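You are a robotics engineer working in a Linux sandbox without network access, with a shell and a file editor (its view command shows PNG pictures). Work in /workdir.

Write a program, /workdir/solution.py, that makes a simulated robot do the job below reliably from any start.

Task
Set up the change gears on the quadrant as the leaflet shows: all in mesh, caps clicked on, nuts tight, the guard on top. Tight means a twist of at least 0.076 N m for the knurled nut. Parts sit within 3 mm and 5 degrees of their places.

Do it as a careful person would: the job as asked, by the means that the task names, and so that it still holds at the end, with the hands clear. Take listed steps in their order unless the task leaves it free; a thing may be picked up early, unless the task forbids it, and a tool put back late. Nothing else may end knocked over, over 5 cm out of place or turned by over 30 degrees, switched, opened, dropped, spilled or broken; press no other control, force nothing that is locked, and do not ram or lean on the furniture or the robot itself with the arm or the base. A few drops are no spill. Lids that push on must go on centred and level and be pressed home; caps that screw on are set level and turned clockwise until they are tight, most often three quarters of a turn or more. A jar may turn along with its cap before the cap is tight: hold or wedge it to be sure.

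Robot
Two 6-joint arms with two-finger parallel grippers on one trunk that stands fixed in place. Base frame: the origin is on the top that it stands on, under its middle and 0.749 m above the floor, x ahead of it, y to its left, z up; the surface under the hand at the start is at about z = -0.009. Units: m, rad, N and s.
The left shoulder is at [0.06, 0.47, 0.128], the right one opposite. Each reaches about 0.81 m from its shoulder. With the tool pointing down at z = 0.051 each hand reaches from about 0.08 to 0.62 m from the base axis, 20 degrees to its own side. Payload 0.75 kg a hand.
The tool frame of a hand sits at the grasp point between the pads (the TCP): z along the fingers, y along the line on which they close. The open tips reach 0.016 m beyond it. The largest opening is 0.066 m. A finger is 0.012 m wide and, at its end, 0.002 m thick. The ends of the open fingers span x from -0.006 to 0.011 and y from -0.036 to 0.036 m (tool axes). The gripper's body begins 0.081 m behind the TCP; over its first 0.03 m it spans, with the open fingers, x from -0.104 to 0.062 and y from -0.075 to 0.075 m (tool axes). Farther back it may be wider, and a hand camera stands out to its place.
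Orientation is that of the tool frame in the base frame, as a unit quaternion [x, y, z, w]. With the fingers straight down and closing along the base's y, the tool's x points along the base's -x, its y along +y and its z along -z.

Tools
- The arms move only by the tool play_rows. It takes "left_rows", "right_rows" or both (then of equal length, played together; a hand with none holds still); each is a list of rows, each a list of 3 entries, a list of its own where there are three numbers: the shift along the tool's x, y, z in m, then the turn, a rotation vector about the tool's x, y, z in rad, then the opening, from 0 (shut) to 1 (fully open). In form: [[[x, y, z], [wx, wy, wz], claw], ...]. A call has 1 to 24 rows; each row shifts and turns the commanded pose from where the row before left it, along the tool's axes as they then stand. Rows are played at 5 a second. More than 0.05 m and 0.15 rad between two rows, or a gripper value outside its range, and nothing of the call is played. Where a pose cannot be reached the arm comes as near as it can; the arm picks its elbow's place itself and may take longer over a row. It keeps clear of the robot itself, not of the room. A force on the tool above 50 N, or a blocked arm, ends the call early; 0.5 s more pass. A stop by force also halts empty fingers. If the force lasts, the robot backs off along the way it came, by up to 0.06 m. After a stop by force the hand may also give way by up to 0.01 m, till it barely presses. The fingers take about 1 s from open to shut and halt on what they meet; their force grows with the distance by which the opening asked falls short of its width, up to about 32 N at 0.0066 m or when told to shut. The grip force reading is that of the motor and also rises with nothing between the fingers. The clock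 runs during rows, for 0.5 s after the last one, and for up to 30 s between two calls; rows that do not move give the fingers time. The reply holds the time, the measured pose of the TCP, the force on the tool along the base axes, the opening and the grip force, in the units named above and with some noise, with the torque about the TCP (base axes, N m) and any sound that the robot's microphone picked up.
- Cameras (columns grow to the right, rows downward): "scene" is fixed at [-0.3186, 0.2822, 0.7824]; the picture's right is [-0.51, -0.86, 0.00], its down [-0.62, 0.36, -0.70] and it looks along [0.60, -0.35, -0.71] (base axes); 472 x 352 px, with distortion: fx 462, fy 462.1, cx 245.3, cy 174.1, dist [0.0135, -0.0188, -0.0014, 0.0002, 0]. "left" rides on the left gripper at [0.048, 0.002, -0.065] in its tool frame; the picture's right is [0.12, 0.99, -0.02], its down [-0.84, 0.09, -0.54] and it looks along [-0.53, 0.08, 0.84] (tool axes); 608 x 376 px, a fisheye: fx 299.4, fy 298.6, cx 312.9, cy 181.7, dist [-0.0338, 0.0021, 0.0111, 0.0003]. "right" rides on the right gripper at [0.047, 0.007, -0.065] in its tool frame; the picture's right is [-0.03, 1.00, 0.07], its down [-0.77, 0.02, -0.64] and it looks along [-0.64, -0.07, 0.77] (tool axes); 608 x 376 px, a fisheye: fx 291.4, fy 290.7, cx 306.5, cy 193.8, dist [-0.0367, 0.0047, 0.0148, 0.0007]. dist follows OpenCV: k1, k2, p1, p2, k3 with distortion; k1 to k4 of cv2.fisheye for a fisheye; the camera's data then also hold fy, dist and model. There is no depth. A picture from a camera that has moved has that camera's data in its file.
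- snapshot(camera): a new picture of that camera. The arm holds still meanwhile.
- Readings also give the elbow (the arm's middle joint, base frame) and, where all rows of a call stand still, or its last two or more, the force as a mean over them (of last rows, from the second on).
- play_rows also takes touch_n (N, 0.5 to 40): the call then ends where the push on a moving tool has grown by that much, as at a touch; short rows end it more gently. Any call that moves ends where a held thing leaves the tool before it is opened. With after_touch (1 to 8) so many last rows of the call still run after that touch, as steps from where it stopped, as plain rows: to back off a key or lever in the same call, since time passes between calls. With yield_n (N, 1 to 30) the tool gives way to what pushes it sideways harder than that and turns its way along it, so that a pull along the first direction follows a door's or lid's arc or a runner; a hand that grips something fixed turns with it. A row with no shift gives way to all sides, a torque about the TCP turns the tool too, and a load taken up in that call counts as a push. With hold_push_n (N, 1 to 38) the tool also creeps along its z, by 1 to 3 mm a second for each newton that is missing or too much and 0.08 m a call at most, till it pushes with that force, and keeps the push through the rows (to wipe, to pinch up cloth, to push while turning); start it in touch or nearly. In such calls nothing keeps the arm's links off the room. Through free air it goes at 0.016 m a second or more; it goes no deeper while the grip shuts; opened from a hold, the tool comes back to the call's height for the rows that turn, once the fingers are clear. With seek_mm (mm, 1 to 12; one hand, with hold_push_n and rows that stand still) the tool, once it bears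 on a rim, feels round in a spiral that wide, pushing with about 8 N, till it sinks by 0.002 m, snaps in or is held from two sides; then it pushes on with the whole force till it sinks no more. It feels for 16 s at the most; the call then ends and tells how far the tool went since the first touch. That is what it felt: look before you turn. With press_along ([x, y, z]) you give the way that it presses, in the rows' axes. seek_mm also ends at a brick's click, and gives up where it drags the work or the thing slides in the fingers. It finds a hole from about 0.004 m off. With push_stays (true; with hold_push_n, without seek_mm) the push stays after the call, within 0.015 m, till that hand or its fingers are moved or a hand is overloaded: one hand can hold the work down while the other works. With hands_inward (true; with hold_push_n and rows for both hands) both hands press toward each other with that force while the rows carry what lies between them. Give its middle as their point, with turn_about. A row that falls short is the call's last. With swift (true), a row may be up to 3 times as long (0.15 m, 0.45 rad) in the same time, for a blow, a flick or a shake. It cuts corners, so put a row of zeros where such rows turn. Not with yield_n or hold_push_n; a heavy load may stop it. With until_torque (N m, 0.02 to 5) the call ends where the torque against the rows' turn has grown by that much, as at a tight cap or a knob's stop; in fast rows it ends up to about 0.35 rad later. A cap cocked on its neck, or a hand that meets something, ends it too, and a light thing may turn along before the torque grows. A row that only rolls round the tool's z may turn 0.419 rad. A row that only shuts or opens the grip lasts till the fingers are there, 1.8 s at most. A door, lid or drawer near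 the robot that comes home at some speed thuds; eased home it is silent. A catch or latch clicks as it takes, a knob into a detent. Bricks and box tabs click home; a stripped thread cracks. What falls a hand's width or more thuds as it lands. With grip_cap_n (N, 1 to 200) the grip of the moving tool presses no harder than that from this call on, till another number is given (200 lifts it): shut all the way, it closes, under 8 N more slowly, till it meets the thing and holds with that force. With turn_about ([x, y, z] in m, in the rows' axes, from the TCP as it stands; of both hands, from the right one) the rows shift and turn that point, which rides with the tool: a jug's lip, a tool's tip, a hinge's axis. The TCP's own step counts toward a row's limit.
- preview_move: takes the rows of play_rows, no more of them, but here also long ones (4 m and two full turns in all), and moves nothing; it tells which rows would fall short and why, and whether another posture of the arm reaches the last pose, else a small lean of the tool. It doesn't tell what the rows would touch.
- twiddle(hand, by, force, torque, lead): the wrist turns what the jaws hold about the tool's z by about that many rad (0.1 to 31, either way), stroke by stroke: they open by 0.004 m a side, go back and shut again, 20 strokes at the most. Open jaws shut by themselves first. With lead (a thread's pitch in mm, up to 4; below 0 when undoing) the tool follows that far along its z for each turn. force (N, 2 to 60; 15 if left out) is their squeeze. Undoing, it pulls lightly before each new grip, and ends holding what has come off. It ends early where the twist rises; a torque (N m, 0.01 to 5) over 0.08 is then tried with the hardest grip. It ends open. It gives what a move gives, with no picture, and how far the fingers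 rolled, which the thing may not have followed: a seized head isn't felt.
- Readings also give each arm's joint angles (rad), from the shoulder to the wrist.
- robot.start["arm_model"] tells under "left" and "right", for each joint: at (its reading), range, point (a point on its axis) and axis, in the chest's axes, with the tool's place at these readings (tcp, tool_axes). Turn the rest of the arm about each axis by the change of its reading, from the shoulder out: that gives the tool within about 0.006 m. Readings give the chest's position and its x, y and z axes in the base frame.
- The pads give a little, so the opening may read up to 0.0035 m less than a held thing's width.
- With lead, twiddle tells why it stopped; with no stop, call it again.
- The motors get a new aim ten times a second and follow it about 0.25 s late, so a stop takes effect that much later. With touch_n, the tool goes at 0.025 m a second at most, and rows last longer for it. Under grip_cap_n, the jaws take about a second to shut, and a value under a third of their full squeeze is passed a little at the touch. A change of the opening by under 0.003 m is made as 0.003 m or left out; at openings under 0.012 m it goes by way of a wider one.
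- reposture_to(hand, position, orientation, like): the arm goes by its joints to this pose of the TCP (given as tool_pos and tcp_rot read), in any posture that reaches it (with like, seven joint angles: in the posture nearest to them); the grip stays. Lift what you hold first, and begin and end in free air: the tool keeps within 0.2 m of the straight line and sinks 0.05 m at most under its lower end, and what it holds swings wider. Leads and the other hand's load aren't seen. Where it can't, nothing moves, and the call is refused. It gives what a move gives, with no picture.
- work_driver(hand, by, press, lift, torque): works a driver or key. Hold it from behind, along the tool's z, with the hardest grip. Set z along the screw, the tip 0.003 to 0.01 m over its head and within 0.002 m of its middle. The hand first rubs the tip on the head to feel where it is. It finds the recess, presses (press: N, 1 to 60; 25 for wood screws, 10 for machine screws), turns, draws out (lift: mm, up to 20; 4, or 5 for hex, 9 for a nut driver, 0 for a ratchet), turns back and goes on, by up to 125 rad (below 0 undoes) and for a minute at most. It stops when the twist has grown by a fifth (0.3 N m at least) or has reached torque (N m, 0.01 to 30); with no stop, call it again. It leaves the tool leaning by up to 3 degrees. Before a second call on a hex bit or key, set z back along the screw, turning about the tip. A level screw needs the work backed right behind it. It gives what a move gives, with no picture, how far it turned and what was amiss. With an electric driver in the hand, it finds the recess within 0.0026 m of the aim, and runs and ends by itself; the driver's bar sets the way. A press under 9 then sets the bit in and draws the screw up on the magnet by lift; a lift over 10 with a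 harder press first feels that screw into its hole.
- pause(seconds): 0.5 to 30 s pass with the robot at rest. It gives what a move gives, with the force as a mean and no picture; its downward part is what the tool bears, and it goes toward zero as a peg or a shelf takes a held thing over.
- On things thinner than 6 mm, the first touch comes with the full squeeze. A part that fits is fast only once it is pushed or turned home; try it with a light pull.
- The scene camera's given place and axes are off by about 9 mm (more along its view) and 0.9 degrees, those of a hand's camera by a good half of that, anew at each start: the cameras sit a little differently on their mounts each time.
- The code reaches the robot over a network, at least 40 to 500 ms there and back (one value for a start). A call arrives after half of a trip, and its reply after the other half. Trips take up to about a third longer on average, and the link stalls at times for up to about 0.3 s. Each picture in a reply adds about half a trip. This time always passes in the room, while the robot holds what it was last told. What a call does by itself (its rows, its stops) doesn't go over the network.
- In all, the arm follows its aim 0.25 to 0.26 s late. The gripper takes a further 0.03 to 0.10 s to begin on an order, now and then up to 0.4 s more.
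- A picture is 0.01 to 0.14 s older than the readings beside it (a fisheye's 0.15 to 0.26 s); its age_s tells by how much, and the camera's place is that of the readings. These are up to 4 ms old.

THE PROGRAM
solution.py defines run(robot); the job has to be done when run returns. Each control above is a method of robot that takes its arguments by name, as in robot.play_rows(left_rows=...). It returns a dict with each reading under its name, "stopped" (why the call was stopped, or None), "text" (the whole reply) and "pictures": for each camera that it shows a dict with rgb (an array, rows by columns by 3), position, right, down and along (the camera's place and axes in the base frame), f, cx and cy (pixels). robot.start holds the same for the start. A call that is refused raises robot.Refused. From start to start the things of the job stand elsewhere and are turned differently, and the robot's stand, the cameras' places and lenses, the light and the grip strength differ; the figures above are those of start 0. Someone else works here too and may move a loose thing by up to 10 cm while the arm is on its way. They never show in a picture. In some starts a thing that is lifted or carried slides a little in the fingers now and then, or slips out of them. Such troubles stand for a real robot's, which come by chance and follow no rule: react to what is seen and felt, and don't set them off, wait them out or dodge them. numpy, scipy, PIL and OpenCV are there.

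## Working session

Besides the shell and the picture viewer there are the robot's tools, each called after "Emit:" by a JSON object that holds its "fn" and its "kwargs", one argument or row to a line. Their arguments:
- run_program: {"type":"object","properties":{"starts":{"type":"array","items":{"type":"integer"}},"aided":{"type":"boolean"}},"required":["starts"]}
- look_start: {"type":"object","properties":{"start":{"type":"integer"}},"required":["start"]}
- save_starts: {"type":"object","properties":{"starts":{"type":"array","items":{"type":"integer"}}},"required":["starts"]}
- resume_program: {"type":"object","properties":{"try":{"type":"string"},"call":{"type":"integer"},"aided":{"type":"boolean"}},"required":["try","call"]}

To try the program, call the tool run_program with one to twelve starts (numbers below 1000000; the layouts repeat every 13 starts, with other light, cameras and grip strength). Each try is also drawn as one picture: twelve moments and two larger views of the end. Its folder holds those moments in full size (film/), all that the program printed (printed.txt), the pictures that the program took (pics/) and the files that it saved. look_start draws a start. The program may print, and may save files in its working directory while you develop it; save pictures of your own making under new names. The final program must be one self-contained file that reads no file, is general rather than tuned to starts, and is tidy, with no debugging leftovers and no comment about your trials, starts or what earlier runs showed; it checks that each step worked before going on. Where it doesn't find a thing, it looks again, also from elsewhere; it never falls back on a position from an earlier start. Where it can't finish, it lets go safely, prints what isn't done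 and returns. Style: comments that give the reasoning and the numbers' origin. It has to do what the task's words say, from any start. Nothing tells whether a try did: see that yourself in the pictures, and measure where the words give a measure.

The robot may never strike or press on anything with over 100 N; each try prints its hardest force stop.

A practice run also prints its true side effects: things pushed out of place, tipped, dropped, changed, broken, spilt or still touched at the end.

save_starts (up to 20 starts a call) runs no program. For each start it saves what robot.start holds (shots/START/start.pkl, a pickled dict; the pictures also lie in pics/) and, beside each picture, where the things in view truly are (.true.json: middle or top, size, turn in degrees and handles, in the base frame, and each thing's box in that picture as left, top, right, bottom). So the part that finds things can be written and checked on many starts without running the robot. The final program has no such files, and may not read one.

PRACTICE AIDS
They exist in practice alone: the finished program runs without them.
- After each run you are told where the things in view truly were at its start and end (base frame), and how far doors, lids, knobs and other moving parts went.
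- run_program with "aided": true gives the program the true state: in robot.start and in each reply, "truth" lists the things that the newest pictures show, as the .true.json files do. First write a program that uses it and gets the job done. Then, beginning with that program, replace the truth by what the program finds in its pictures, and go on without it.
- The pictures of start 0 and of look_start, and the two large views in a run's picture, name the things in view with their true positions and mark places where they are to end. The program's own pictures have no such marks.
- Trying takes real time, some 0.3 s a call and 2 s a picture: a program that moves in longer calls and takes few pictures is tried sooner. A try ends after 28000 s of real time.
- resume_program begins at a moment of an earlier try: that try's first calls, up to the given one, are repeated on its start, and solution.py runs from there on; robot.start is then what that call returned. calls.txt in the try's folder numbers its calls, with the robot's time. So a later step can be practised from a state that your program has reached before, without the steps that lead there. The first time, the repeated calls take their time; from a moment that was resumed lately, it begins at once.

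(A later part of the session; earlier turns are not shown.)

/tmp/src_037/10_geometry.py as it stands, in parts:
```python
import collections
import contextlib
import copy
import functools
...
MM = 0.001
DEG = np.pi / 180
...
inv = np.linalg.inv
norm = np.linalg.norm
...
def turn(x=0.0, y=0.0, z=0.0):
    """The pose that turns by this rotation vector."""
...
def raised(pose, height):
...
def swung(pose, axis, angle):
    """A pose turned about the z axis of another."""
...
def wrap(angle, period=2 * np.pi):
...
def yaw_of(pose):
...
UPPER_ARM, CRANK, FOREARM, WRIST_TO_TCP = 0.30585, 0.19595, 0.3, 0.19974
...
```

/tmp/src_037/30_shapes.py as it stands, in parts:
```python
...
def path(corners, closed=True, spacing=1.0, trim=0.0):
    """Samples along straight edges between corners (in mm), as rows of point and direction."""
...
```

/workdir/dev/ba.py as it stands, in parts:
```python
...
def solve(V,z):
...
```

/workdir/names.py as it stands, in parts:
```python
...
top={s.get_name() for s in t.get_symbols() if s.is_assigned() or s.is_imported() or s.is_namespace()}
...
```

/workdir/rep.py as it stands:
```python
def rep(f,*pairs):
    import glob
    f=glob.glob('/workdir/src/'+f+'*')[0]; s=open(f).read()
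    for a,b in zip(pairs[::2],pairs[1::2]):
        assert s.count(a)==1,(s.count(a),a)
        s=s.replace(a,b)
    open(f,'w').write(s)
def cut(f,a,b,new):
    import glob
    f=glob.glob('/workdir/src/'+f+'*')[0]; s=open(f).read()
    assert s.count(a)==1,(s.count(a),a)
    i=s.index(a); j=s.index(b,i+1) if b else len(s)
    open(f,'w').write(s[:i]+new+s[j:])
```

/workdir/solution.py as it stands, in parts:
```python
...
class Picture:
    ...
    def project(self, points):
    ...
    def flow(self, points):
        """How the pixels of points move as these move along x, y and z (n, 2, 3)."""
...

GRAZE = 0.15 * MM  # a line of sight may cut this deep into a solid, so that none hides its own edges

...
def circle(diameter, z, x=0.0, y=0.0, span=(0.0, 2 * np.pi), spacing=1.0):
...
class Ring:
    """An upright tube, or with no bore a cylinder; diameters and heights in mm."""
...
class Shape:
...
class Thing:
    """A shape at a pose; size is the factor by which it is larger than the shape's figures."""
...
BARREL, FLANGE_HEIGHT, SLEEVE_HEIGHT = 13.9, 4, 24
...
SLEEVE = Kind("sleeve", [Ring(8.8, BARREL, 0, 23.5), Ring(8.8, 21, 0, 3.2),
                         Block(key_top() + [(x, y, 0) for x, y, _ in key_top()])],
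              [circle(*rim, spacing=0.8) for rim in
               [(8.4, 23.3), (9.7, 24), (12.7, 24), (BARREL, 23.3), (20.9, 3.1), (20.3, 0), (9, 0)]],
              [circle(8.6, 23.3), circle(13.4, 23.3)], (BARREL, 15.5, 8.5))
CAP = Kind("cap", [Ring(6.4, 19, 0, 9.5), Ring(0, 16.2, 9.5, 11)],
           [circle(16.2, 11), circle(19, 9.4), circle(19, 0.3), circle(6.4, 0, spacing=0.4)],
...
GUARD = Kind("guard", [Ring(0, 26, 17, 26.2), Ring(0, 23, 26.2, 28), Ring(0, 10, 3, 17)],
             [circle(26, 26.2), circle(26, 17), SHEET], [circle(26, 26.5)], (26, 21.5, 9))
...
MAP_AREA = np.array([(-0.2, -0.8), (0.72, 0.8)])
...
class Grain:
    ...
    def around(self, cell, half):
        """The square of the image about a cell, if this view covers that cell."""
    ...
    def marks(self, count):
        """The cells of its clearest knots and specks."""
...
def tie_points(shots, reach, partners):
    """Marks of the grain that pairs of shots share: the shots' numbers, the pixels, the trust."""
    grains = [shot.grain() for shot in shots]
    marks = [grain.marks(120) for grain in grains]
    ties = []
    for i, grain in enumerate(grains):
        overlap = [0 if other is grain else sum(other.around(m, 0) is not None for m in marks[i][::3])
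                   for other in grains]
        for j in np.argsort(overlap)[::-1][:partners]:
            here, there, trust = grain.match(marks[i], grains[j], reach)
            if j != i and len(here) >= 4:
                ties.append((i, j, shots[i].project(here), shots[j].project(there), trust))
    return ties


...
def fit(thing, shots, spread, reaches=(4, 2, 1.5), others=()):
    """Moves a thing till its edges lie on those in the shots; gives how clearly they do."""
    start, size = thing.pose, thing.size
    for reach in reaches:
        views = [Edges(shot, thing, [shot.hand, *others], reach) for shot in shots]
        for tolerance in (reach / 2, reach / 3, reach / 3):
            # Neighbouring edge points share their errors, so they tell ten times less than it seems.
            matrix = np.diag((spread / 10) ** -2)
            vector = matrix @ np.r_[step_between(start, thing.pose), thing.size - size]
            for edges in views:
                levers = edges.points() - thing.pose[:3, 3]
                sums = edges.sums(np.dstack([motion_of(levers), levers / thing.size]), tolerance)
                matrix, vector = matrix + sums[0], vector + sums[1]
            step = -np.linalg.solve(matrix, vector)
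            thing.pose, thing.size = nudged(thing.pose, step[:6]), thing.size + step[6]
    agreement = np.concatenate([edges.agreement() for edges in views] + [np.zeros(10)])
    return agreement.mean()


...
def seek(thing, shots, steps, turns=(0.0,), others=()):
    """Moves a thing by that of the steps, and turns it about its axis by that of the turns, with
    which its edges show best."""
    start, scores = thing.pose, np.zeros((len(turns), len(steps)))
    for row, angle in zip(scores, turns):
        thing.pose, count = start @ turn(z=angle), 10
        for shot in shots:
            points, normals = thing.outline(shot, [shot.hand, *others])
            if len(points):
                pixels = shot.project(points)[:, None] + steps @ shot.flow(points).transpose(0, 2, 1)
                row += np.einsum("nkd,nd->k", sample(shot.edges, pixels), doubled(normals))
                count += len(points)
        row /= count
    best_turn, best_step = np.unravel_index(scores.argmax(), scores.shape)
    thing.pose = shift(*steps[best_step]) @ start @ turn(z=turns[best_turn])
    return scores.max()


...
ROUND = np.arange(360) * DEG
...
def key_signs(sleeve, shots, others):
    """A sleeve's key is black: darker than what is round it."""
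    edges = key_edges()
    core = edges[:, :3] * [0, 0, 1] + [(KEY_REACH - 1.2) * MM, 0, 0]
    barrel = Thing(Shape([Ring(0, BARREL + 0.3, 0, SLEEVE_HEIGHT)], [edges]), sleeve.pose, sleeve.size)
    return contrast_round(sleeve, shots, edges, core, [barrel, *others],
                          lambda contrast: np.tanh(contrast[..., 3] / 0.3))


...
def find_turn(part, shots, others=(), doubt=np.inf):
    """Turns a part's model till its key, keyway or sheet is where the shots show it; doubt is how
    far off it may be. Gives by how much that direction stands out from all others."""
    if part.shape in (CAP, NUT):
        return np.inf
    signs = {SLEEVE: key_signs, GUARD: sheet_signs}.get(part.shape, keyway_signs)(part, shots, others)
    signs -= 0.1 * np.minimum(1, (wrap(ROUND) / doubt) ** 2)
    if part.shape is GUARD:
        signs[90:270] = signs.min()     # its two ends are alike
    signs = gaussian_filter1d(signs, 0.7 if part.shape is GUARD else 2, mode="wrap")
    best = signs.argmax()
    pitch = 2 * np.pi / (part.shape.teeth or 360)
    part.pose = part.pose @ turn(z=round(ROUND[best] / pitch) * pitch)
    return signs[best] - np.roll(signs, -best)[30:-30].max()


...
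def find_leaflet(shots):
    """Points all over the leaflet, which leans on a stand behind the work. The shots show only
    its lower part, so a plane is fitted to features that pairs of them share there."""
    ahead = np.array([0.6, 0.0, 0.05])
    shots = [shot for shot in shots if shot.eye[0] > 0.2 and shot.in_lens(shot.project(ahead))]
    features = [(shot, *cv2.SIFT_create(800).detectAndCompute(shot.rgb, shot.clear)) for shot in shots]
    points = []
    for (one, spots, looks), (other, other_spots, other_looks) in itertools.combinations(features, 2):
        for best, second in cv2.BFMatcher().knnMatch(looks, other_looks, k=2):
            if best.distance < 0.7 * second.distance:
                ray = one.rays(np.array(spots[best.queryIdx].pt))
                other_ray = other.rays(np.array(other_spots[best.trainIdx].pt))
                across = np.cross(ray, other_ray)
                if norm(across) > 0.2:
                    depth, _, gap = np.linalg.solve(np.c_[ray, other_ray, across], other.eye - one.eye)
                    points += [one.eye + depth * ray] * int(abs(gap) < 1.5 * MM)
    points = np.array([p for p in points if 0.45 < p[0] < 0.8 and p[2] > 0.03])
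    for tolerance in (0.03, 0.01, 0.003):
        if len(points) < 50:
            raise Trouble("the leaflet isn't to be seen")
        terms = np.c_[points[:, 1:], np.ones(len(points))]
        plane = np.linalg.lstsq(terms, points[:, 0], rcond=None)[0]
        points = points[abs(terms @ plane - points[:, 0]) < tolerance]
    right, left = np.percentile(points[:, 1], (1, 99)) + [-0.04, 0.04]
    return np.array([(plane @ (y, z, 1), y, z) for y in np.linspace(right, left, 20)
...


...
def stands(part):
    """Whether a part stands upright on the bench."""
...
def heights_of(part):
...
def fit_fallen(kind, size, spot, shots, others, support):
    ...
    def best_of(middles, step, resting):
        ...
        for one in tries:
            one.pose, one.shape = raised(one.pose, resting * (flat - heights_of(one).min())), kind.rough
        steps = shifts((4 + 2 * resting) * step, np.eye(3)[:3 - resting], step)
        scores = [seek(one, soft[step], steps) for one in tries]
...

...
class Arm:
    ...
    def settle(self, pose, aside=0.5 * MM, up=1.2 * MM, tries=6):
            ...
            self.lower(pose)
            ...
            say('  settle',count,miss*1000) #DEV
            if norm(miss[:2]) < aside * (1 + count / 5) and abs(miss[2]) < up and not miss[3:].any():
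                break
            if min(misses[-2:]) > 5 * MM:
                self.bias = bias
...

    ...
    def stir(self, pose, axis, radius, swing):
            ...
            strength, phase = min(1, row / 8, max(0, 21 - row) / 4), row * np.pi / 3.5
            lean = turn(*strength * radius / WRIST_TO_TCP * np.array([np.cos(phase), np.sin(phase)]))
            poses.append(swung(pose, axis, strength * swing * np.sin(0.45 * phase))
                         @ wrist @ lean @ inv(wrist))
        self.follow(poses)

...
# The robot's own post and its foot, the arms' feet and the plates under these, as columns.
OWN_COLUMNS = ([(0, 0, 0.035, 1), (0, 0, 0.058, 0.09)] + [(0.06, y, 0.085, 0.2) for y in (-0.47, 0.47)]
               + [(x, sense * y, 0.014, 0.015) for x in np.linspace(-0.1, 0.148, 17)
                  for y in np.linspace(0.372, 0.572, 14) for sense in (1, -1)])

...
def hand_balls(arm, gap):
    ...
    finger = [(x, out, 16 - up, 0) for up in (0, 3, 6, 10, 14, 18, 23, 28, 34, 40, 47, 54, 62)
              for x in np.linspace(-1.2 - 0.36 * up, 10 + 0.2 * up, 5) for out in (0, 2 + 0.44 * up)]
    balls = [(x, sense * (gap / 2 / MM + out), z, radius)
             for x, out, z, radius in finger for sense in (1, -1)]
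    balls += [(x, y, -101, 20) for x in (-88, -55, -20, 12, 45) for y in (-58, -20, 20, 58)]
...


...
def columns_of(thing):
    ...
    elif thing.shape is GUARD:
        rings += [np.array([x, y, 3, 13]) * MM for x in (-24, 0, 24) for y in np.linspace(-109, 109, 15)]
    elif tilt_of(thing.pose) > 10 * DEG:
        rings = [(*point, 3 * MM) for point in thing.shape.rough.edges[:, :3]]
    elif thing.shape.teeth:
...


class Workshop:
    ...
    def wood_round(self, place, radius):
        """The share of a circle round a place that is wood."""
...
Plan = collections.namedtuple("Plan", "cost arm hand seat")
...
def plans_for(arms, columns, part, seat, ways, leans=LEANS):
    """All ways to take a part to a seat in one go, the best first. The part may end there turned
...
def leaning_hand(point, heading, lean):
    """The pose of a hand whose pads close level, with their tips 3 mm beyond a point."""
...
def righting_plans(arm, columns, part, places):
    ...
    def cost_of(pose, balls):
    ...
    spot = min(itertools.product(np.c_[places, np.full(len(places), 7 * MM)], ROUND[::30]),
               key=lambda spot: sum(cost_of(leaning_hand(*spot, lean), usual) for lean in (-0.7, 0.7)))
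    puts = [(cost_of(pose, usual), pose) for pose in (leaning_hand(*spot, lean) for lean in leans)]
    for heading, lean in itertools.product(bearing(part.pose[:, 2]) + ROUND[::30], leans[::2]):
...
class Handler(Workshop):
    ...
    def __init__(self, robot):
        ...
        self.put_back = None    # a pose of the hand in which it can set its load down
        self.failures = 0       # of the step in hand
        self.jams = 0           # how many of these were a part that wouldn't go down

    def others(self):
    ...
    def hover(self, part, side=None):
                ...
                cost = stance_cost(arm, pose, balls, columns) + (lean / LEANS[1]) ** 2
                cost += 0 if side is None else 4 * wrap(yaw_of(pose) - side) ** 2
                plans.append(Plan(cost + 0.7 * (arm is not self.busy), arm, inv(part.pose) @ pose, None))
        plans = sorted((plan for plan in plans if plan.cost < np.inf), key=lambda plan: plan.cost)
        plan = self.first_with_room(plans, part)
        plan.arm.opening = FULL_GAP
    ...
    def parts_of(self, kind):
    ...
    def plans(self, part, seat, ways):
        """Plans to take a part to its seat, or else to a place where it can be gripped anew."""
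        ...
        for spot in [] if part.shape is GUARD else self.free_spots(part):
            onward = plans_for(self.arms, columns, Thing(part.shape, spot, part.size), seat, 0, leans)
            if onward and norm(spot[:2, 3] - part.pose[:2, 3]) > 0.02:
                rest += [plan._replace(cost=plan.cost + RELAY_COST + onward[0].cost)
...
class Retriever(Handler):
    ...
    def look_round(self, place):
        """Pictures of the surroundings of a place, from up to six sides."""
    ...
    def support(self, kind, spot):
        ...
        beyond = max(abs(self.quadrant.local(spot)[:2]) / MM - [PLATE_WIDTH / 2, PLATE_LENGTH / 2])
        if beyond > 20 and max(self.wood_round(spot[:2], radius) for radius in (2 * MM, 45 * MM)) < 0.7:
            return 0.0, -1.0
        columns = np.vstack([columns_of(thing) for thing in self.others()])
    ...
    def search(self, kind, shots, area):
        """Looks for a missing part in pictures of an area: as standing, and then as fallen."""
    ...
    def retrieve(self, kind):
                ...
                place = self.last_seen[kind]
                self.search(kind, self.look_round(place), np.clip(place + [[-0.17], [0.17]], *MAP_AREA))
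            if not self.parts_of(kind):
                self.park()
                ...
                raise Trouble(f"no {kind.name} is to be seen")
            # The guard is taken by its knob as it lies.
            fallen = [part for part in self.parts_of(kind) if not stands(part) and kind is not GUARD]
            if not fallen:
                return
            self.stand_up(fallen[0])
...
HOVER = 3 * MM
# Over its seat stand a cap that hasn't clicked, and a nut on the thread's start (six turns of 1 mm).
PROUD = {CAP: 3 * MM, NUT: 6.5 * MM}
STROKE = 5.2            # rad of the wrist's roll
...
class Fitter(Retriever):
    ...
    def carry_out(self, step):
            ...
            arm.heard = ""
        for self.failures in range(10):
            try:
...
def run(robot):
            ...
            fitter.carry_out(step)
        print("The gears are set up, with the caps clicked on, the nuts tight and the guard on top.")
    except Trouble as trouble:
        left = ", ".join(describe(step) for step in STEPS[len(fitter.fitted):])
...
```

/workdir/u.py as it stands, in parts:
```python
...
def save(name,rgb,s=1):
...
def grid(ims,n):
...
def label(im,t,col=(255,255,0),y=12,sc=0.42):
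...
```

```bash
cd /workdir && cat > /tmp/e.py <<'E'
from rep import *
rep('10','''import collections
import contextlib
''','''"""Sets up the change gears on the quadrant: sleeves, wheels, collars, caps, nuts and guard.

The arms are soft and their readings are off by far more than the parts' clearances, so the hand
cameras do the measuring. A survey calibrates both arms against the bench's wood grain and finds the
quadrant and the parts. Each part is then looked at before it is gripped, in the hand, and on its
stud, and it is lowered by feel. A step that fails is tried anew, and a part that has been moved or
has slipped out is looked for and, if need be, stood up again.
"""

import collections
import contextlib
''')
rep('30','''GRAZE = 0.15 * MM  # a line of sight may cut this deep into a solid, so that none hides its own edges''',
'''GRAZE = 0.15 * MM  # a line of sight may cut this deep into a solid, so none hides its own edges''')
rep('35','''              [circle(*rim, spacing=0.8) for rim in
               [(8.4, 23.3), (9.7, 24), (12.7, 24), (BARREL, 23.3), (20.9, 3.1), (20.3, 0), (9, 0)]],
''','''              [circle(*rim, spacing=0.8) for rim in [(8.4, 23.3), (9.7, 24), (12.7, 24),
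                                                     (BARREL, 23.3), (20.9, 3.1), (20.3, 0), (9, 0)]],
'''.replace('''[(8.4, 23.3), (9.7, 24), (12.7, 24),
                                                     (BARREL, 23.3), (20.9, 3.1), (20.3, 0), (9, 0)]],''','''\\n'''.replace('\\n','')+'''
               [(8.4, 23.3), (9.7, 24), (12.7, 24), (BARREL, 23.3),
                (20.9, 3.1), (20.3, 0), (9, 0)]],''').replace('in \n','in\n'))
rep('50','''        overlap = [0 if other is grain else sum(other.around(m, 0) is not None for m in marks[i][::3])
                   for other in grains]
        for j in np.argsort(overlap)[::-1][:partners]:
''','''        shared = [sum(other is not grain and other.around(m, 0) is not None for m in marks[i][::3])
                  for other in grains]
        for j in np.argsort(shared)[::-1][:partners]:
''')
rep('60','''            # Neighbouring edge points share their errors, so they tell ten times less than it seems.
''','''            # Neighbouring edge points share their errors, so they tell a tenth of what it seems.
''','''                pixels = shot.project(points)[:, None] + steps @ shot.flow(points).transpose(0, 2, 1)
''','''                flow = shot.flow(points).transpose(0, 2, 1)
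                pixels = shot.project(points)[:, None] + steps @ flow
''','''    barrel = Thing(Shape([Ring(0, BARREL + 0.3, 0, SLEEVE_HEIGHT)], [edges]), sleeve.pose, sleeve.size)
''','''    barrel = Thing(Shape([Ring(0, BARREL + 0.3, 0, SLEEVE_HEIGHT)], [edges]),
                   sleeve.pose, sleeve.size)
''','''    signs = {SLEEVE: key_signs, GUARD: sheet_signs}.get(part.shape, keyway_signs)(part, shots, others)
    signs -= 0.1 * np.minimum(1, (wrap(ROUND) / doubt) ** 2)
''','''    signs_of = {SLEEVE: key_signs, GUARD: sheet_signs}.get(part.shape, keyway_signs)
    signs = signs_of(part, shots, others) - 0.1 * np.minimum(1, (wrap(ROUND) / doubt) ** 2)
''','''    features = [(shot, *cv2.SIFT_create(800).detectAndCompute(shot.rgb, shot.clear)) for shot in shots]
    points = []
    for (one, spots, looks), (other, other_spots, other_looks) in itertools.combinations(features, 2):
''','''    found = [(shot, *cv2.SIFT_create(800).detectAndCompute(shot.rgb, shot.clear)) for shot in shots]
    points = []
    for (one, spots, looks), (other, other_spots, other_looks) in itertools.combinations(found, 2):
''','''                    depth, _, gap = np.linalg.solve(np.c_[ray, other_ray, across], other.eye - one.eye)
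''','''                    depth, _, gap = inv(np.c_[ray, other_ray, across]) @ (other.eye - one.eye)
''')
rep('62','''            one.pose, one.shape = raised(one.pose, resting * (flat - heights_of(one).min())), kind.rough
''','''            one.pose = raised(one.pose, resting * (flat - heights_of(one).min()))
            one.shape = kind.rough
''')
rep('70','''            if norm(miss[:2]) < aside * (1 + count / 5) and abs(miss[2]) < up and not miss[3:].any():
                break
''','''            near = norm(miss[:2]) < aside * (1 + count / 5) and abs(miss[2]) < up
            if near and not miss[3:].any():
                break
''','''            lean = turn(*strength * radius / WRIST_TO_TCP * np.array([np.cos(phase), np.sin(phase)]))
            poses.append(swung(pose, axis, strength * swing * np.sin(0.45 * phase))
                         @ wrist @ lean @ inv(wrist))
''','''            lean = strength * radius / WRIST_TO_TCP * np.array([np.cos(phase), np.sin(phase)])
            poses.append(swung(pose, axis, strength * swing * np.sin(0.45 * phase))
                         @ wrist @ turn(*lean) @ inv(wrist))
''')
rep('80','''OWN_COLUMNS = ([(0, 0, 0.035, 1), (0, 0, 0.058, 0.09)] + [(0.06, y, 0.085, 0.2) for y in (-0.47, 0.47)]
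''','''OWN_COLUMNS = ([(0, 0, 0.035, 1), (0, 0, 0.058, 0.09)]
               + [(0.06, y, 0.085, 0.2) for y in (-0.47, 0.47)]
''','''              for x in np.linspace(-1.2 - 0.36 * up, 10 + 0.2 * up, 5) for out in (0, 2 + 0.44 * up)]
''','''              for x in np.linspace(-1.2 - 0.36 * up, 10 + 0.2 * up, 5)
              for out in (0, 2 + 0.44 * up)]
''','''        rings += [np.array([x, y, 3, 13]) * MM for x in (-24, 0, 24) for y in np.linspace(-109, 109, 15)]
''','''        rings += [np.array([x, y, 3, 13]) * MM
                  for x in (-24, 0, 24) for y in np.linspace(-109, 109, 15)]
''')
rep('85','''               key=lambda spot: sum(cost_of(leaning_hand(*spot, lean), usual) for lean in (-0.7, 0.7)))
''','''               key=lambda spot: sum(cost_of(leaning_hand(*spot, lean * DEG), usual)
                                    for lean in (-40, 40)))
''')
rep('90','''                cost += 0 if side is None else 4 * wrap(yaw_of(pose) - side) ** 2
                plans.append(Plan(cost + 0.7 * (arm is not self.busy), arm, inv(part.pose) @ pose, None))
''','''                cost += 0 if side is None else 4 * wrap(yaw_of(pose) - side) ** 2
                cost += 0.7 * (arm is not self.busy)
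                plans.append(Plan(cost, arm, inv(part.pose) @ pose, None))
''','''            onward = plans_for(self.arms, columns, Thing(part.shape, spot, part.size), seat, 0, leans)
''','''            there = Thing(part.shape, spot, part.size)
            onward = plans_for(self.arms, columns, there, seat, 0, leans)
''','''        self.failures = 0       # of the step in hand
        self.jams = 0           # how many of these were a part that wouldn't go down
''','''        self.jams = 0           # how often the part of the step in hand wouldn't go down
''')
rep('92','''        if beyond > 20 and max(self.wood_round(spot[:2], radius) for radius in (2 * MM, 45 * MM)) < 0.7:
''','''        if beyond > 20 and max(self.wood_round(spot[:2], radius * MM) for radius in (2, 45)) < 0.7:
''','''                self.search(kind, self.look_round(place), np.clip(place + [[-0.17], [0.17]], *MAP_AREA))
''','''                area = np.clip(place + [[-0.17], [0.17]], *MAP_AREA)
                self.search(kind, self.look_round(place), area)
''','''            # The guard is taken by its knob as it lies.
            fallen = [part for part in self.parts_of(kind) if not stands(part) and kind is not GUARD]
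            if not fallen:
''','''            fallen = [part for part in self.parts_of(kind) if not stands(part)]
            if not fallen or kind is GUARD:     # the guard is taken by its knob as it lies
''')
rep('95','''# Over its seat stand a cap that hasn't clicked, and a nut on the thread's start (six turns of 1 mm).
''','''# Over their seats stand a cap that hasn't clicked, and a nut that has its six turns of 1 mm to go.
''','''        print("The gears are set up, with the caps clicked on, the nuts tight and the guard on top.")
''','''        print("The gears are set up: the caps clicked on, the nuts tight and the guard on top.")
''','for self.failures in range(10):','for _ in range(10):')
E
PYTHONPATH=. python /tmp/e.py; sed -i -e :a -e '/^\n*$/{$d;N;ba' -e '}' src/10_geometry.py; ./fin; awk 'length>100' solution.py; python names.py solution.py | grep -v 'unused local'; grep -n -A3 'SLEEVE = Kind' solution.py | tail -3; grep -n -A2 'spacing=0.8' solution.py; python - <<'E'
import re
s=open('/workdir/solution.py').read()
print([s[:m.start()].count('\n') for m in re.finditer(r'\n\n\n\n',s)], re.findall(r' +\n',s))
E
grep -n '#' solution.py | grep -iE 'run|tried|trial|earlier|start [0-9]|showed|practice' 
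```

```text
  2433  15200 120176 solution.py
unused globals {'_', 'run'}
unused methods []
543-                         Block(key_top() + [(x, y, 0) for x, y, _ in key_top()])],
544-              [circle(*rim, spacing=0.8) for rim in
545-               [(8.4, 23.3), (9.7, 24), (12.7, 24), (BARREL, 23.3),
544:              [circle(*rim, spacing=0.8) for rim in
545-               [(8.4, 23.3), (9.7, 24), (12.7, 24), (BARREL, 23.3),
546-                (20.9, 3.1), (20.3, 0), (9, 0)]],
[] []
459:# and its x axis runs through its key or keyway.
564:# The quadrant: its y axis runs along it, from the leadscrew's end to the spindle's, which is on
1310:# always arrive in one sense: that in which they run as the hand comes down, after this run-up.
```

Emit:
{"fn": "run_program", "kwargs": {
  "starts": [52,53,54,55,56]
}}

```text
start 52: the program ran to its end; ended at 2248 s after 1473 calls; force stops 0; side effects: none; picture: runs/038_start52/film.png
truly, at the start (base frame, m): black change wheel middle [0.164, 0.181, -0.004], turned -174.0 degrees; red change wheel middle [0.288, -0.539, -0.004], turned -106.0 degrees; gold change wheel middle [0.168, 0.043, -0.004], turned 132.0 degrees; green change wheel middle [0.258, 0.22, -0.004], turned 57.0 degrees; silver change wheel middle [0.19, 0.266, -0.004], turned 175.0 degrees; blue change wheel middle [0.433, 0.233, -0.004], turned -151.0 degrees; keyed sleeve middle [0.489, -0.334, 0.003], turned -168.0 degrees; keyed sleeve middle [0.508, -0.201, 0.003], turned -52.0 degrees; keyed sleeve middle [0.354, -0.233, 0.003], turned 129.0 degrees; keyed sleeve middle [0.3, -0.202, 0.003], turned 155.0 degrees; spacing collar middle [0.18, -0.077, -0.004], turned -68.0 degrees; spacing collar middle [0.443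, 0.152, -0.004], turned -93.0 degrees; gear guard middle [0.437, -0.013, 0.005], turned -101.0 degrees; knurled nut middle [0.321, -0.279, 0.002], turned -13.0 degrees; retaining cap middle [0.156, 0.003, -0.003], turned -156.0 degrees; knurled nut middle [0.365, -0.384, 0.002], turned -61.0 degrees
truly, at the end (base frame, m): black change wheel middle [0.259, 0.001, 0.014], turned -77.0 degrees; red change wheel middle [0.28, -0.035, 0.014], turned -113.0 degrees; gold change wheel middle [0.268, -0.076, 0.014], turned -109.0 degrees; green change wheel middle [0.29, -0.111, 0.014], turned -125.0 degrees; silver change wheel middle [0.28, -0.035, 0.024], turned -118.0 degrees; blue change wheel middle [0.268, -0.076, 0.024], turned -105.0 degrees; keyed sleeve middle [0.29, -0.112, 0.017], turned -123.0 degrees; keyed sleeve middle [0.268, -0.076, 0.017], turned -108.0 degrees; keyed sleeve middle [0.28, -0.035, 0.017], turned -114.0 degrees; spacing collar middle [0.26, 0.0, 0.024], turned -77.0 degrees; spacing collar middle [0.29, -0.111, 0.024], turned -124.0 degrees; gear guard middle [0.275, -0.06, 0.069], turned -83.0 degrees; retaining cap middle [0.28, -0.035, 0.035], turned 180.0 degrees; knurled nut middle [0.29, -0.112, 0.04], turned -120.0 degrees; retaining cap middle [0.268, -0.076, 0.035], turned 147.0 degrees; calculator middle [0.543, 0.405, 0.0], turned -71.0 degrees
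sleeve on stud 1: the sleeve is not where it was
sleeve on stud 1: the sleeve is not where it was
sleeve on stud 1: the sleeve is not where it was
The gears are set up: the caps clicked on, the nuts tight and the guard on top.

start 53: the program ran to its end; ended at 2190 s after 1243 calls; force stops 0; side effects: none; picture: runs/038_start53/film.png
truly, at the start (base frame, m): black change wheel middle [0.336, 0.115, 0.001], turned -55.0 degrees; red change wheel middle [0.049, 0.2, 0.001], turned -119.0 degrees; gold change wheel middle [0.217, 0.301, 0.001], turned -174.0 degrees; green change wheel middle [0.229, 0.095, 0.001], turned 118.0 degrees; silver change wheel middle [0.086, -0.033, 0.001], turned 177.0 degrees; blue change wheel middle [0.119, 0.24, 0.001], turned -176.0 degrees; keyed sleeve middle [0.328, -0.244, 0.007], turned 170.0 degrees; keyed sleeve middle [0.384, -0.327, 0.007], turned 73.0 degrees; keyed sleeve middle [0.253, -0.226, 0.007], turned -88.0 degrees; keyed sleeve middle [0.301, -0.323, 0.007], turned 91.0 degrees; spacing collar middle [0.266, -0.274, 0.001], turned 167.0 degrees; spacing collar middle [0.414, -0.264, 0.001], turned -137.0 degrees; gear guard middle [0.394, -0.034, 0.009], turned -72.0 degrees; knurled nut middle [0.354, -0.483, 0.006], turned -179.0 degrees; retaining cap middle [0.13, 0.013, 0.001], turned -23.0 degrees; knurled nut middle [0.082, -0.158, 0.006], turned 107.0 degrees
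truly, at the end (base frame, m): black change wheel middle [0.222, -0.016, 0.018], turned -106.0 degrees; red change wheel middle [0.247, -0.047, 0.018], turned -134.0 degrees; green change wheel middle [0.265, -0.119, 0.018], turned -125.0 degrees; silver change wheel middle [0.247, -0.047, 0.028], turned -132.0 degrees; blue change wheel middle [0.24, -0.088, 0.028], turned -128.0 degrees; keyed sleeve middle [0.247, -0.047, 0.021], turned -133.0 degrees; keyed sleeve middle [0.265, -0.12, 0.021], turned -129.0 degrees; keyed sleeve middle [0.222, -0.016, 0.021], turned -105.0 degrees; keyed sleeve middle [0.24, -0.088, 0.021], turned -129.0 degrees; spacing collar middle [0.222, -0.016, 0.028], turned -106.0 degrees; gear guard middle [0.245, -0.072, 0.071], turned -76.0 degrees; knurled nut middle [0.265, -0.12, 0.043], turned -153.0 degrees; retaining cap middle [0.247, -0.047, 0.038], turned -48.0 degrees; knurled nut middle [0.223, -0.016, 0.043], turned 54.0 degrees; retaining cap middle [0.24, -0.088, 0.038], turned -68.0 degrees; calculator middle [0.363, 0.463, 0.005], turned -75.0 degrees
collar on stud 1: the collar is not where it was
The gears are set up: the caps clicked on, the nuts tight and the guard on top.

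start 54: the program ran to its end; ended at 3038 s after 1641 calls; force stops 0; side effects: none; picture: runs/038_start54/film.png
truly, at the start (base frame, m): black change wheel middle [0.071, -0.326, 0.003], turned -129.0 degrees; red change wheel middle [0.321, 0.059, 0.003], turned 14.0 degrees; gold change wheel middle [0.134, -0.174, 0.003], turned 159.0 degrees; green change wheel middle [0.146, 0.197, 0.003], turned -137.0 degrees; silver change wheel middle [0.36, 0.154, 0.003], turned -8.0 degrees; blue change wheel middle [0.156, 0.063, 0.003], turned 175.0 degrees; keyed sleeve middle [0.352, -0.39, 0.01], turned -90.0 degrees; keyed sleeve middle [0.168, -0.111, 0.01], turned 18.0 degrees; keyed sleeve middle [0.287, -0.177, 0.01], turned 153.0 degrees; keyed sleeve middle [0.247, -0.212, 0.01], turned 177.0 degrees; spacing collar middle [0.236, 0.176, 0.003], turned -100.0 degrees; spacing collar middle [0.178, -0.234, 0.003], turned -103.0 degrees; gear guard middle [0.384, -0.113, 0.012], turned -101.0 degrees; knurled nut middle [0.264, -0.339, 0.009], turned 170.0 degrees; retaining cap middle [0.413, 0.221, 0.004], turned 121.0 degrees; knurled nut middle [0.328, -0.017, 0.009], turned -93.0 degrees
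truly, at the end (base frame, m): black change wheel middle [0.227, -0.002, 0.021], turned -92.0 degrees; red change wheel middle [0.241, -0.038, 0.021], turned -128.0 degrees; green change wheel middle [0.237, -0.113, 0.021], turned -96.0 degrees; silver change wheel middle [0.241, -0.038, 0.03], turned -128.0 degrees; blue change wheel middle [0.222, -0.075, 0.03], turned -86.0 degrees; keyed sleeve middle [0.237, -0.114, 0.024], turned -99.0 degrees; keyed sleeve middle [0.227, -0.002, 0.024], turned -94.0 degrees; keyed sleeve middle [0.223, -0.075, 0.024], turned -84.0 degrees; spacing collar middle [0.227, -0.002, 0.03], turned -94.0 degrees; spacing collar middle [0.237, -0.113, 0.03], turned -98.0 degrees; gear guard middle [0.232, -0.062, 0.074], turned -93.0 degrees; knurled nut middle [0.237, -0.114, 0.046], turned -73.0 degrees; retaining cap middle [0.241, -0.039, 0.041], turned 54.0 degrees; knurled nut middle [0.227, -0.002, 0.046], turned -1.0 degrees; retaining cap middle [0.222, -0.075, 0.041], turned -79.0 degrees; clipboard middle [0.522, -0.568, 0.008], turned -98.0 degrees
gold wheel on stud 3: it isn't seen in its place
gold wheel on stud 3: the gold wheel is not where it was
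guard on the posts: the guard won't go down
The gears are set up: the caps clicked on, the nuts tight and the guard on top.

start 55: the program ran to its end; ended at 1879 s after 1227 calls; force stops 0; side effects: none; picture: runs/038_start55/film.png
truly, at the start (base frame, m): black change wheel middle [0.279, 0.183, -0.004], turned 96.0 degrees; red change wheel middle [0.144, 0.047, -0.004], turned -68.0 degrees; gold change wheel middle [0.185, 0.238, -0.004], turned 101.0 degrees; green change wheel middle [0.325, 0.328, -0.004], turned 128.0 degrees; silver change wheel middle [0.321, -0.148, -0.004], turned -150.0 degrees; blue change wheel middle [0.243, -0.161, -0.004], turned 12.0 degrees; keyed sleeve middle [0.078, -0.178, 0.003], turned 116.0 degrees; keyed sleeve middle [0.32, -0.382, 0.003], turned -14.0 degrees; keyed sleeve middle [0.411, -0.145, 0.003], turned 88.0 degrees; keyed sleeve middle [0.227, -0.331, 0.003], turned -126.0 degrees; spacing collar middle [0.491, -0.227, -0.004], turned -111.0 degrees; spacing collar middle [0.506, 0.213, -0.004], turned -42.0 degrees; gear guard middle [0.377, 0.047, 0.005], turned -78.0 degrees; knurled nut middle [0.19, -0.087, 0.002], turned -177.0 degrees; retaining cap middle [0.135, -0.009, -0.003], turned 24.0 degrees; knurled nut middle [0.153, -0.154, 0.002], turned 55.0 degrees
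truly, at the end (base frame, m): black change wheel middle [0.252, 0.077, 0.014], turned -119.0 degrees; red change wheel middle [0.271, 0.042, 0.014], turned 73.0 degrees; green change wheel middle [0.276, -0.036, 0.014], turned 66.0 degrees; silver change wheel middle [0.271, 0.042, 0.024], turned 77.0 degrees; blue change wheel middle [0.256, 0.002, 0.024], turned -110.0 degrees; spacing collar middle [0.276, -0.035, 0.024], turned 65.0 degrees; spacing collar middle [0.252, 0.077, 0.024], turned -119.0 degrees; gear guard middle [0.264, 0.016, 0.069], turned -86.0 degrees; knurled nut middle [0.252, 0.078, 0.04], turned 136.0 degrees; retaining cap middle [0.271, 0.041, 0.035], turned 47.0 degrees; knurled nut middle [0.276, -0.036, 0.04], turned 27.0 degrees; retaining cap middle [0.256, 0.002, 0.035], turned -179.0 degrees; calculator middle [0.576, 0.48, 0.001], turned -33.0 degrees; clipboard middle [0.613, -0.447, 0.001], turned -87.0 degrees
The gears are set up: the caps clicked on, the nuts tight and the guard on top.

start 56: the program ran to its end; ended at 2102 s after 1286 calls; force stops 0; side effects: none; picture: runs/038_start56/film.png
truly, at the start (base frame, m): black change wheel middle [0.122, 0.011, 0.0], turned 172.0 degrees; red change wheel middle [0.2, 0.319, 0.0], turned 91.0 degrees; gold change wheel middle [0.3, -0.445, 0.0], turned -124.0 degrees; green change wheel middle [0.45, 0.355, 0.0], turned -70.0 degrees; silver change wheel middle [0.181, -0.297, 0.0], turned 70.0 degrees; blue change wheel middle [0.141, 0.156, 0.0], turned -123.0 degrees; keyed sleeve middle [0.369, -0.202, 0.007], turned 17.0 degrees; keyed sleeve middle [0.172, -0.01, 0.007], turned -77.0 degrees; keyed sleeve middle [0.198, -0.164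, 0.007], turned 162.0 degrees; keyed sleeve middle [0.25, -0.228, 0.007], turned 46.0 degrees; spacing collar middle [0.368, 0.215, 0.0], turned 52.0 degrees; spacing collar middle [0.021, 0.091, 0.0], turned 79.0 degrees; gear guard middle [0.393, 0.031, 0.009], turned -63.0 degrees; knurled nut middle [0.363, -0.313, 0.006], turned 9.0 degrees; retaining cap middle [0.255, 0.331, 0.001], turned -83.0 degrees; knurled nut middle [0.463, -0.199, 0.006], turned -176.0 degrees
truly, at the end (base frame, m): black change wheel middle [0.235, 0.042, 0.018], turned -104.0 degrees; red change wheel middle [0.256, 0.008, 0.018], turned -149.0 degrees; green change wheel middle [0.266, -0.069, 0.018], turned 44.0 degrees; silver change wheel middle [0.256, 0.008, 0.028], turned -149.0 degrees; blue change wheel middle [0.244, -0.034, 0.028], turned 80.0 degrees; spacing collar middle [0.234, 0.042, 0.028], turned -107.0 degrees; spacing collar middle [0.266, -0.069, 0.028], turned 48.0 degrees; gear guard middle [0.251, -0.018, 0.073], turned -83.0 degrees; knurled nut middle [0.266, -0.07, 0.044], turned -57.0 degrees; retaining cap middle [0.256, 0.007, 0.039], turned -116.0 degrees; knurled nut middle [0.235, 0.042, 0.044], turned 126.0 degrees; retaining cap middle [0.244, -0.033, 0.039], turned 83.0 degrees; calculator middle [0.421, 0.486, 0.005], turned -27.0 degrees; clipboard middle [0.614, -0.437, 0.004], turned -82.0 degrees
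The gears are set up: the caps clicked on, the nuts tight and the guard on top.
```

View /workdir/runs/038_start52/film.png

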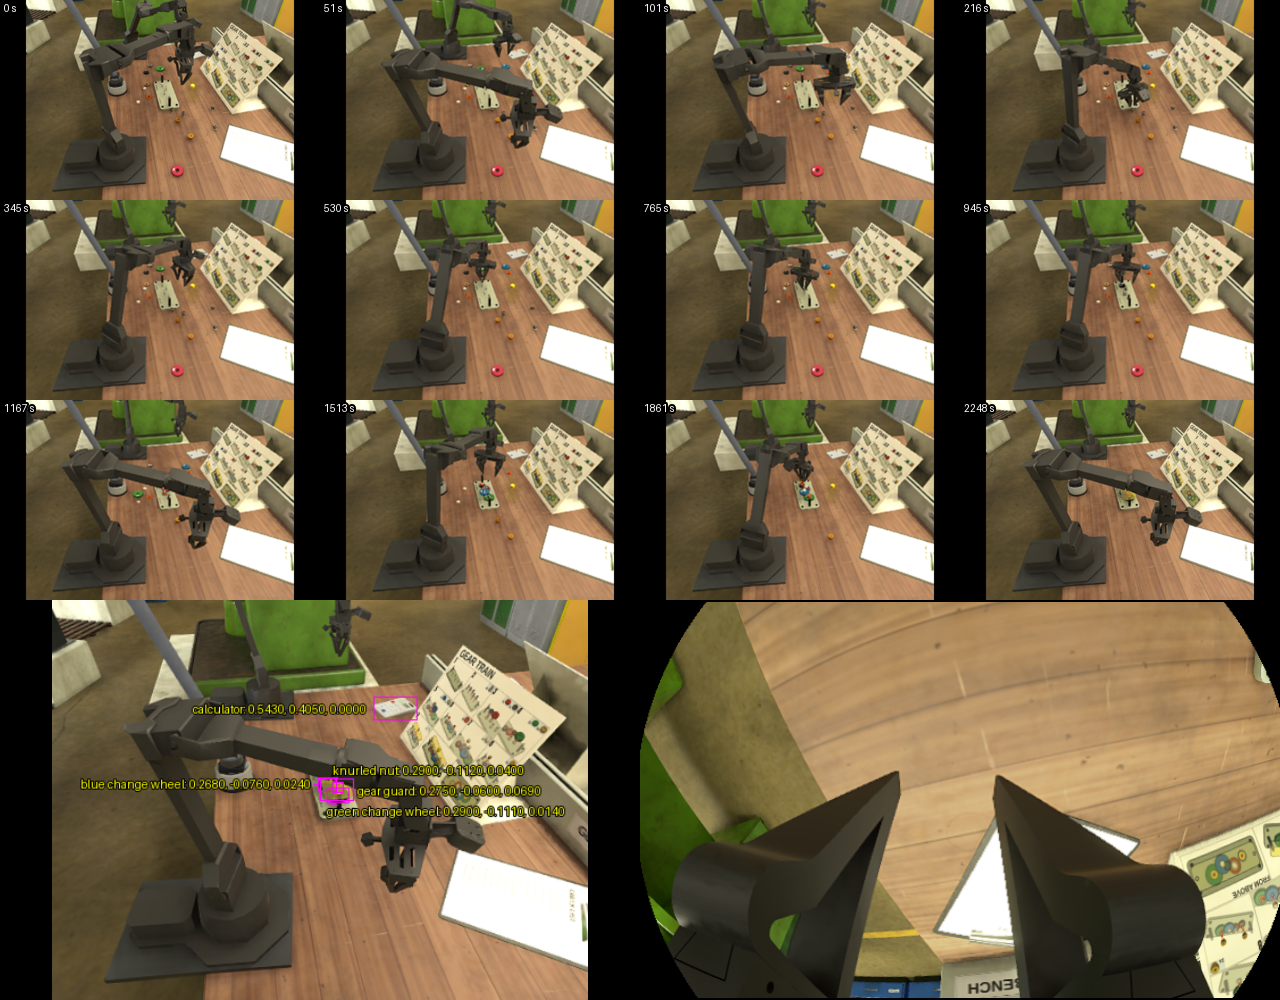

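```bash
cd /workdir; cp solution.py /tmp/final_038.py; cp -r src /tmp/src_038; ls runs/038_start52 runs/038_start52/film; ls runs/038_start52/pics | wc -l; ls runs/038_start52/pics | sed -n '90,130p' | tr '\n' ' '; cat runs/038_start52/printed.txt; sed -n 135,150p runs/038_start52/calls.txt
```

```text
runs/038_start52:
calls.txt
film
film.png
pics
printed.txt
solution.py

runs/038_start52/film:
00_0s.png
01_51s.png
02_101s.png
03_216s.png
04_345s.png
05_530s.png
06_765s.png
07_945s.png
08_1167s.png
09_1513s.png
10_1861s.png
11_2248s.png
494
1096_left.png 1101_left.json 1101_left.png 1104_left.json 1104_left.png 1109_left.json 1109_left.png 110_right.json 110_right.png 1131_right.json 1131_right.png 1133_right.json 1133_right.png 1138_right.json 1138_right.png 113_right.json 113_right.png 1142_right.json 1142_right.png 1149_right.json 1149_right.png 1170_right.json 1170_right.png 1174_right.json 1174_right.png 1179_right.json 1179_right.png 117_right.json 117_right.png 1181_right.json 1181_right.png 1186_right.json 1186_right.png 1189_right.json 1189_right.png 1195_right.json 1195_right.png 120_right.json 120_right.png 1210_right.json 1210_right.png sleeve on stud 1: the sleeve is not where it was
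sleeve on stud 1: the sleeve is not where it was
sleeve on stud 1: the sleeve is not where it was
The gears are set up: the caps clicked on, the nuts tight and the guard on top.
135 154.8 s snapshot
136 155.0 s preview_move
137 158.2 s play_rows
138 158.4 s snapshot
139 161.4 s play_rows
140 191.5 s preview_move
141 191.7 s preview_move
142 195.7 s play_rows
143 198.2 s play_rows
144 198.3 s snapshot
145 199.1 s preview_move
146 199.2 s preview_move
147 201.3 s play_rows
148 203.7 s play_rows
149 205.7 s play_rows
150 205.9 s snapshot
```

```bash
cd /workdir && cat > pp <<'E'
#!/usr/bin/env python
# pp RUN START from to [cols] [crop]: contact sheet of a try's own pictures
import sys,glob,cv2,numpy as np
sys.path.insert(0,'/workdir')
from u import *
r,s,a,b=map(int,sys.argv[1:5]); cols=int(sys.argv[5]) if len(sys.argv)>5 else 5; crop=len(sys.argv)>6
F=sorted([(int(f.split('/')[-1].split('_')[0]),f) for f in glob.glob('/workdir/runs/%03d_start%d/pics/*.png'%(r,s))])
ims=[]
for k,f in F:
    if a<=k<=b:
        im=cv2.imread(f)[...,::-1]
        im=np.ascontiguousarray(im[60:300,180:440]) if crop else cv2.resize(im,None,fx=.5,fy=.5,interpolation=cv2.INTER_AREA)
        ims.append(label(im,'%d%s'%(k,f.split('_')[-1][0])))
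print(len(ims)); save('a',grid(ims,cols))
E
chmod +x pp; ./pp 38 52 140 250 5
```

```text
22
```

View /workdir/v/a.png

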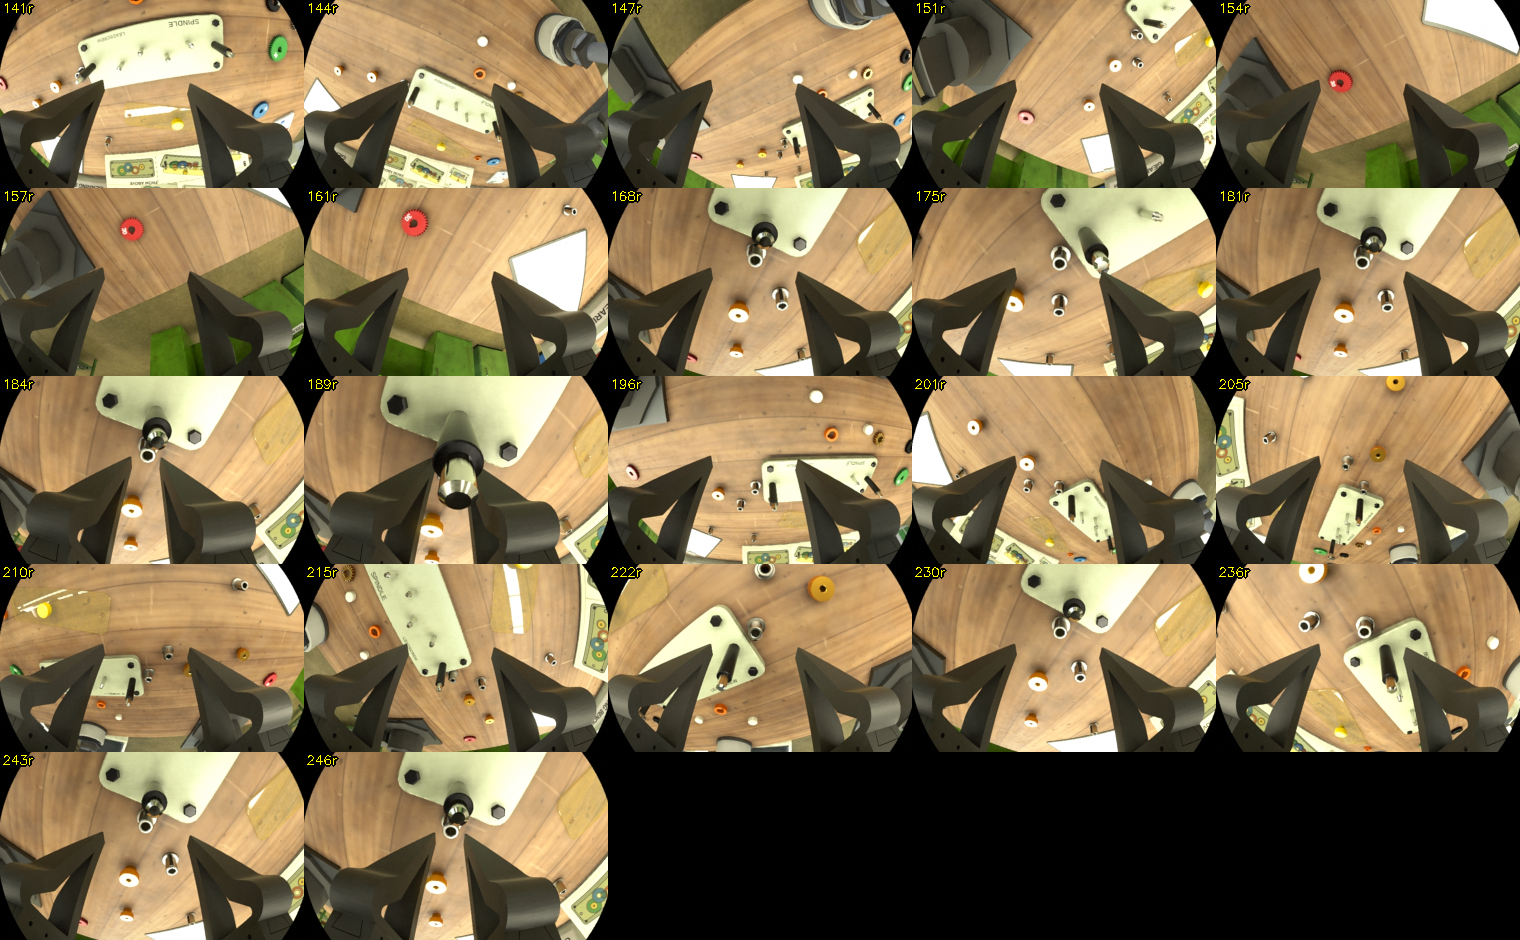

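```bash
cd /workdir; ls runs/038_start54/pics/*.png | sed 's/.*\///; s/.png//' | sort -n | tr '\n' ' ' | sed 's/_left/l/g; s/_right/r/g'; echo; ./pp 38 54 700 960 7 c
```

```text
000l 000r 000_scene 009l 012l 016l 019l 023l 026l 030l 033l 037l 041l 044l 048l 051l 055l 058l 062l 065l 069l 072l 076l 080l 084l 089r 092r 096r 099r 103r 106r 110r 113r 117r 120r 124r 127r 131r 134r 137r 141r 144r 148r 151r 155r 158r 161r 170r 175r 179r 181r 187r 190r 197r 224r 228r 233r 239r 241r 246r 250r 256r 281r 285r 292r 294r 298r 301r 309r 342r 346r 351r 353r 359r 362r 368r 399r 403r 408r 415r 422r 424r 429r 432r 440r 463r 467r 471r 472r 483l 485l 490l 493l 501l 529l 533l 544r 548r 554r 559r 561r 566r 570r 576r 592r 596r 603r 608r 612r 617r 622r 628r 639l 650r 655r 660r 666r 673r 678r 682r 687r 692r 698r 709l 719r 724r 730r 736r 741r 748r 765r 770r 774r 779r 784r 789r 791r 795r 798r 806r 829r 833r 837r 843r 844r 854l 856l 861l 864l 871l 901l 905l 915r 924l 927l 931l 934l 941l 958l 962l 973r 978r 984r 989r 990r 996r 998r 1005r 1008r 1015r 1037r 1041r 1046r 1055l 1057l 1061l 1064l 1072l 1086l 1090l 1099r 1105r 1107r 1112r 1115r 1122r 1139r 1143r 1151l 1153l 1160l 1163l 1169l 1187l 1191l 1202r 1224r 1226r 1231r 1234r 1242r 1261r 1265r 1270r 1283r 1285r 1290r 1293r 1300r 1314r 1316r 1322r 1339r 1344r 1346r 1353r 1365r 1372r 1381r 1388r 1397r 1404r 1423r 1425r 1430r 1433r 1440r 1452r 1457r 1459r 1466r 1479r 1491r 1500r 1507r 1514r 1525r 1542r 1544r 1549r 1552r 1558r 1590r 1596r 1639r 1656r 1662r 1667r 1671r 1676r 1678r 1682r 1685r 1690r 1708r 1712r 
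36
```

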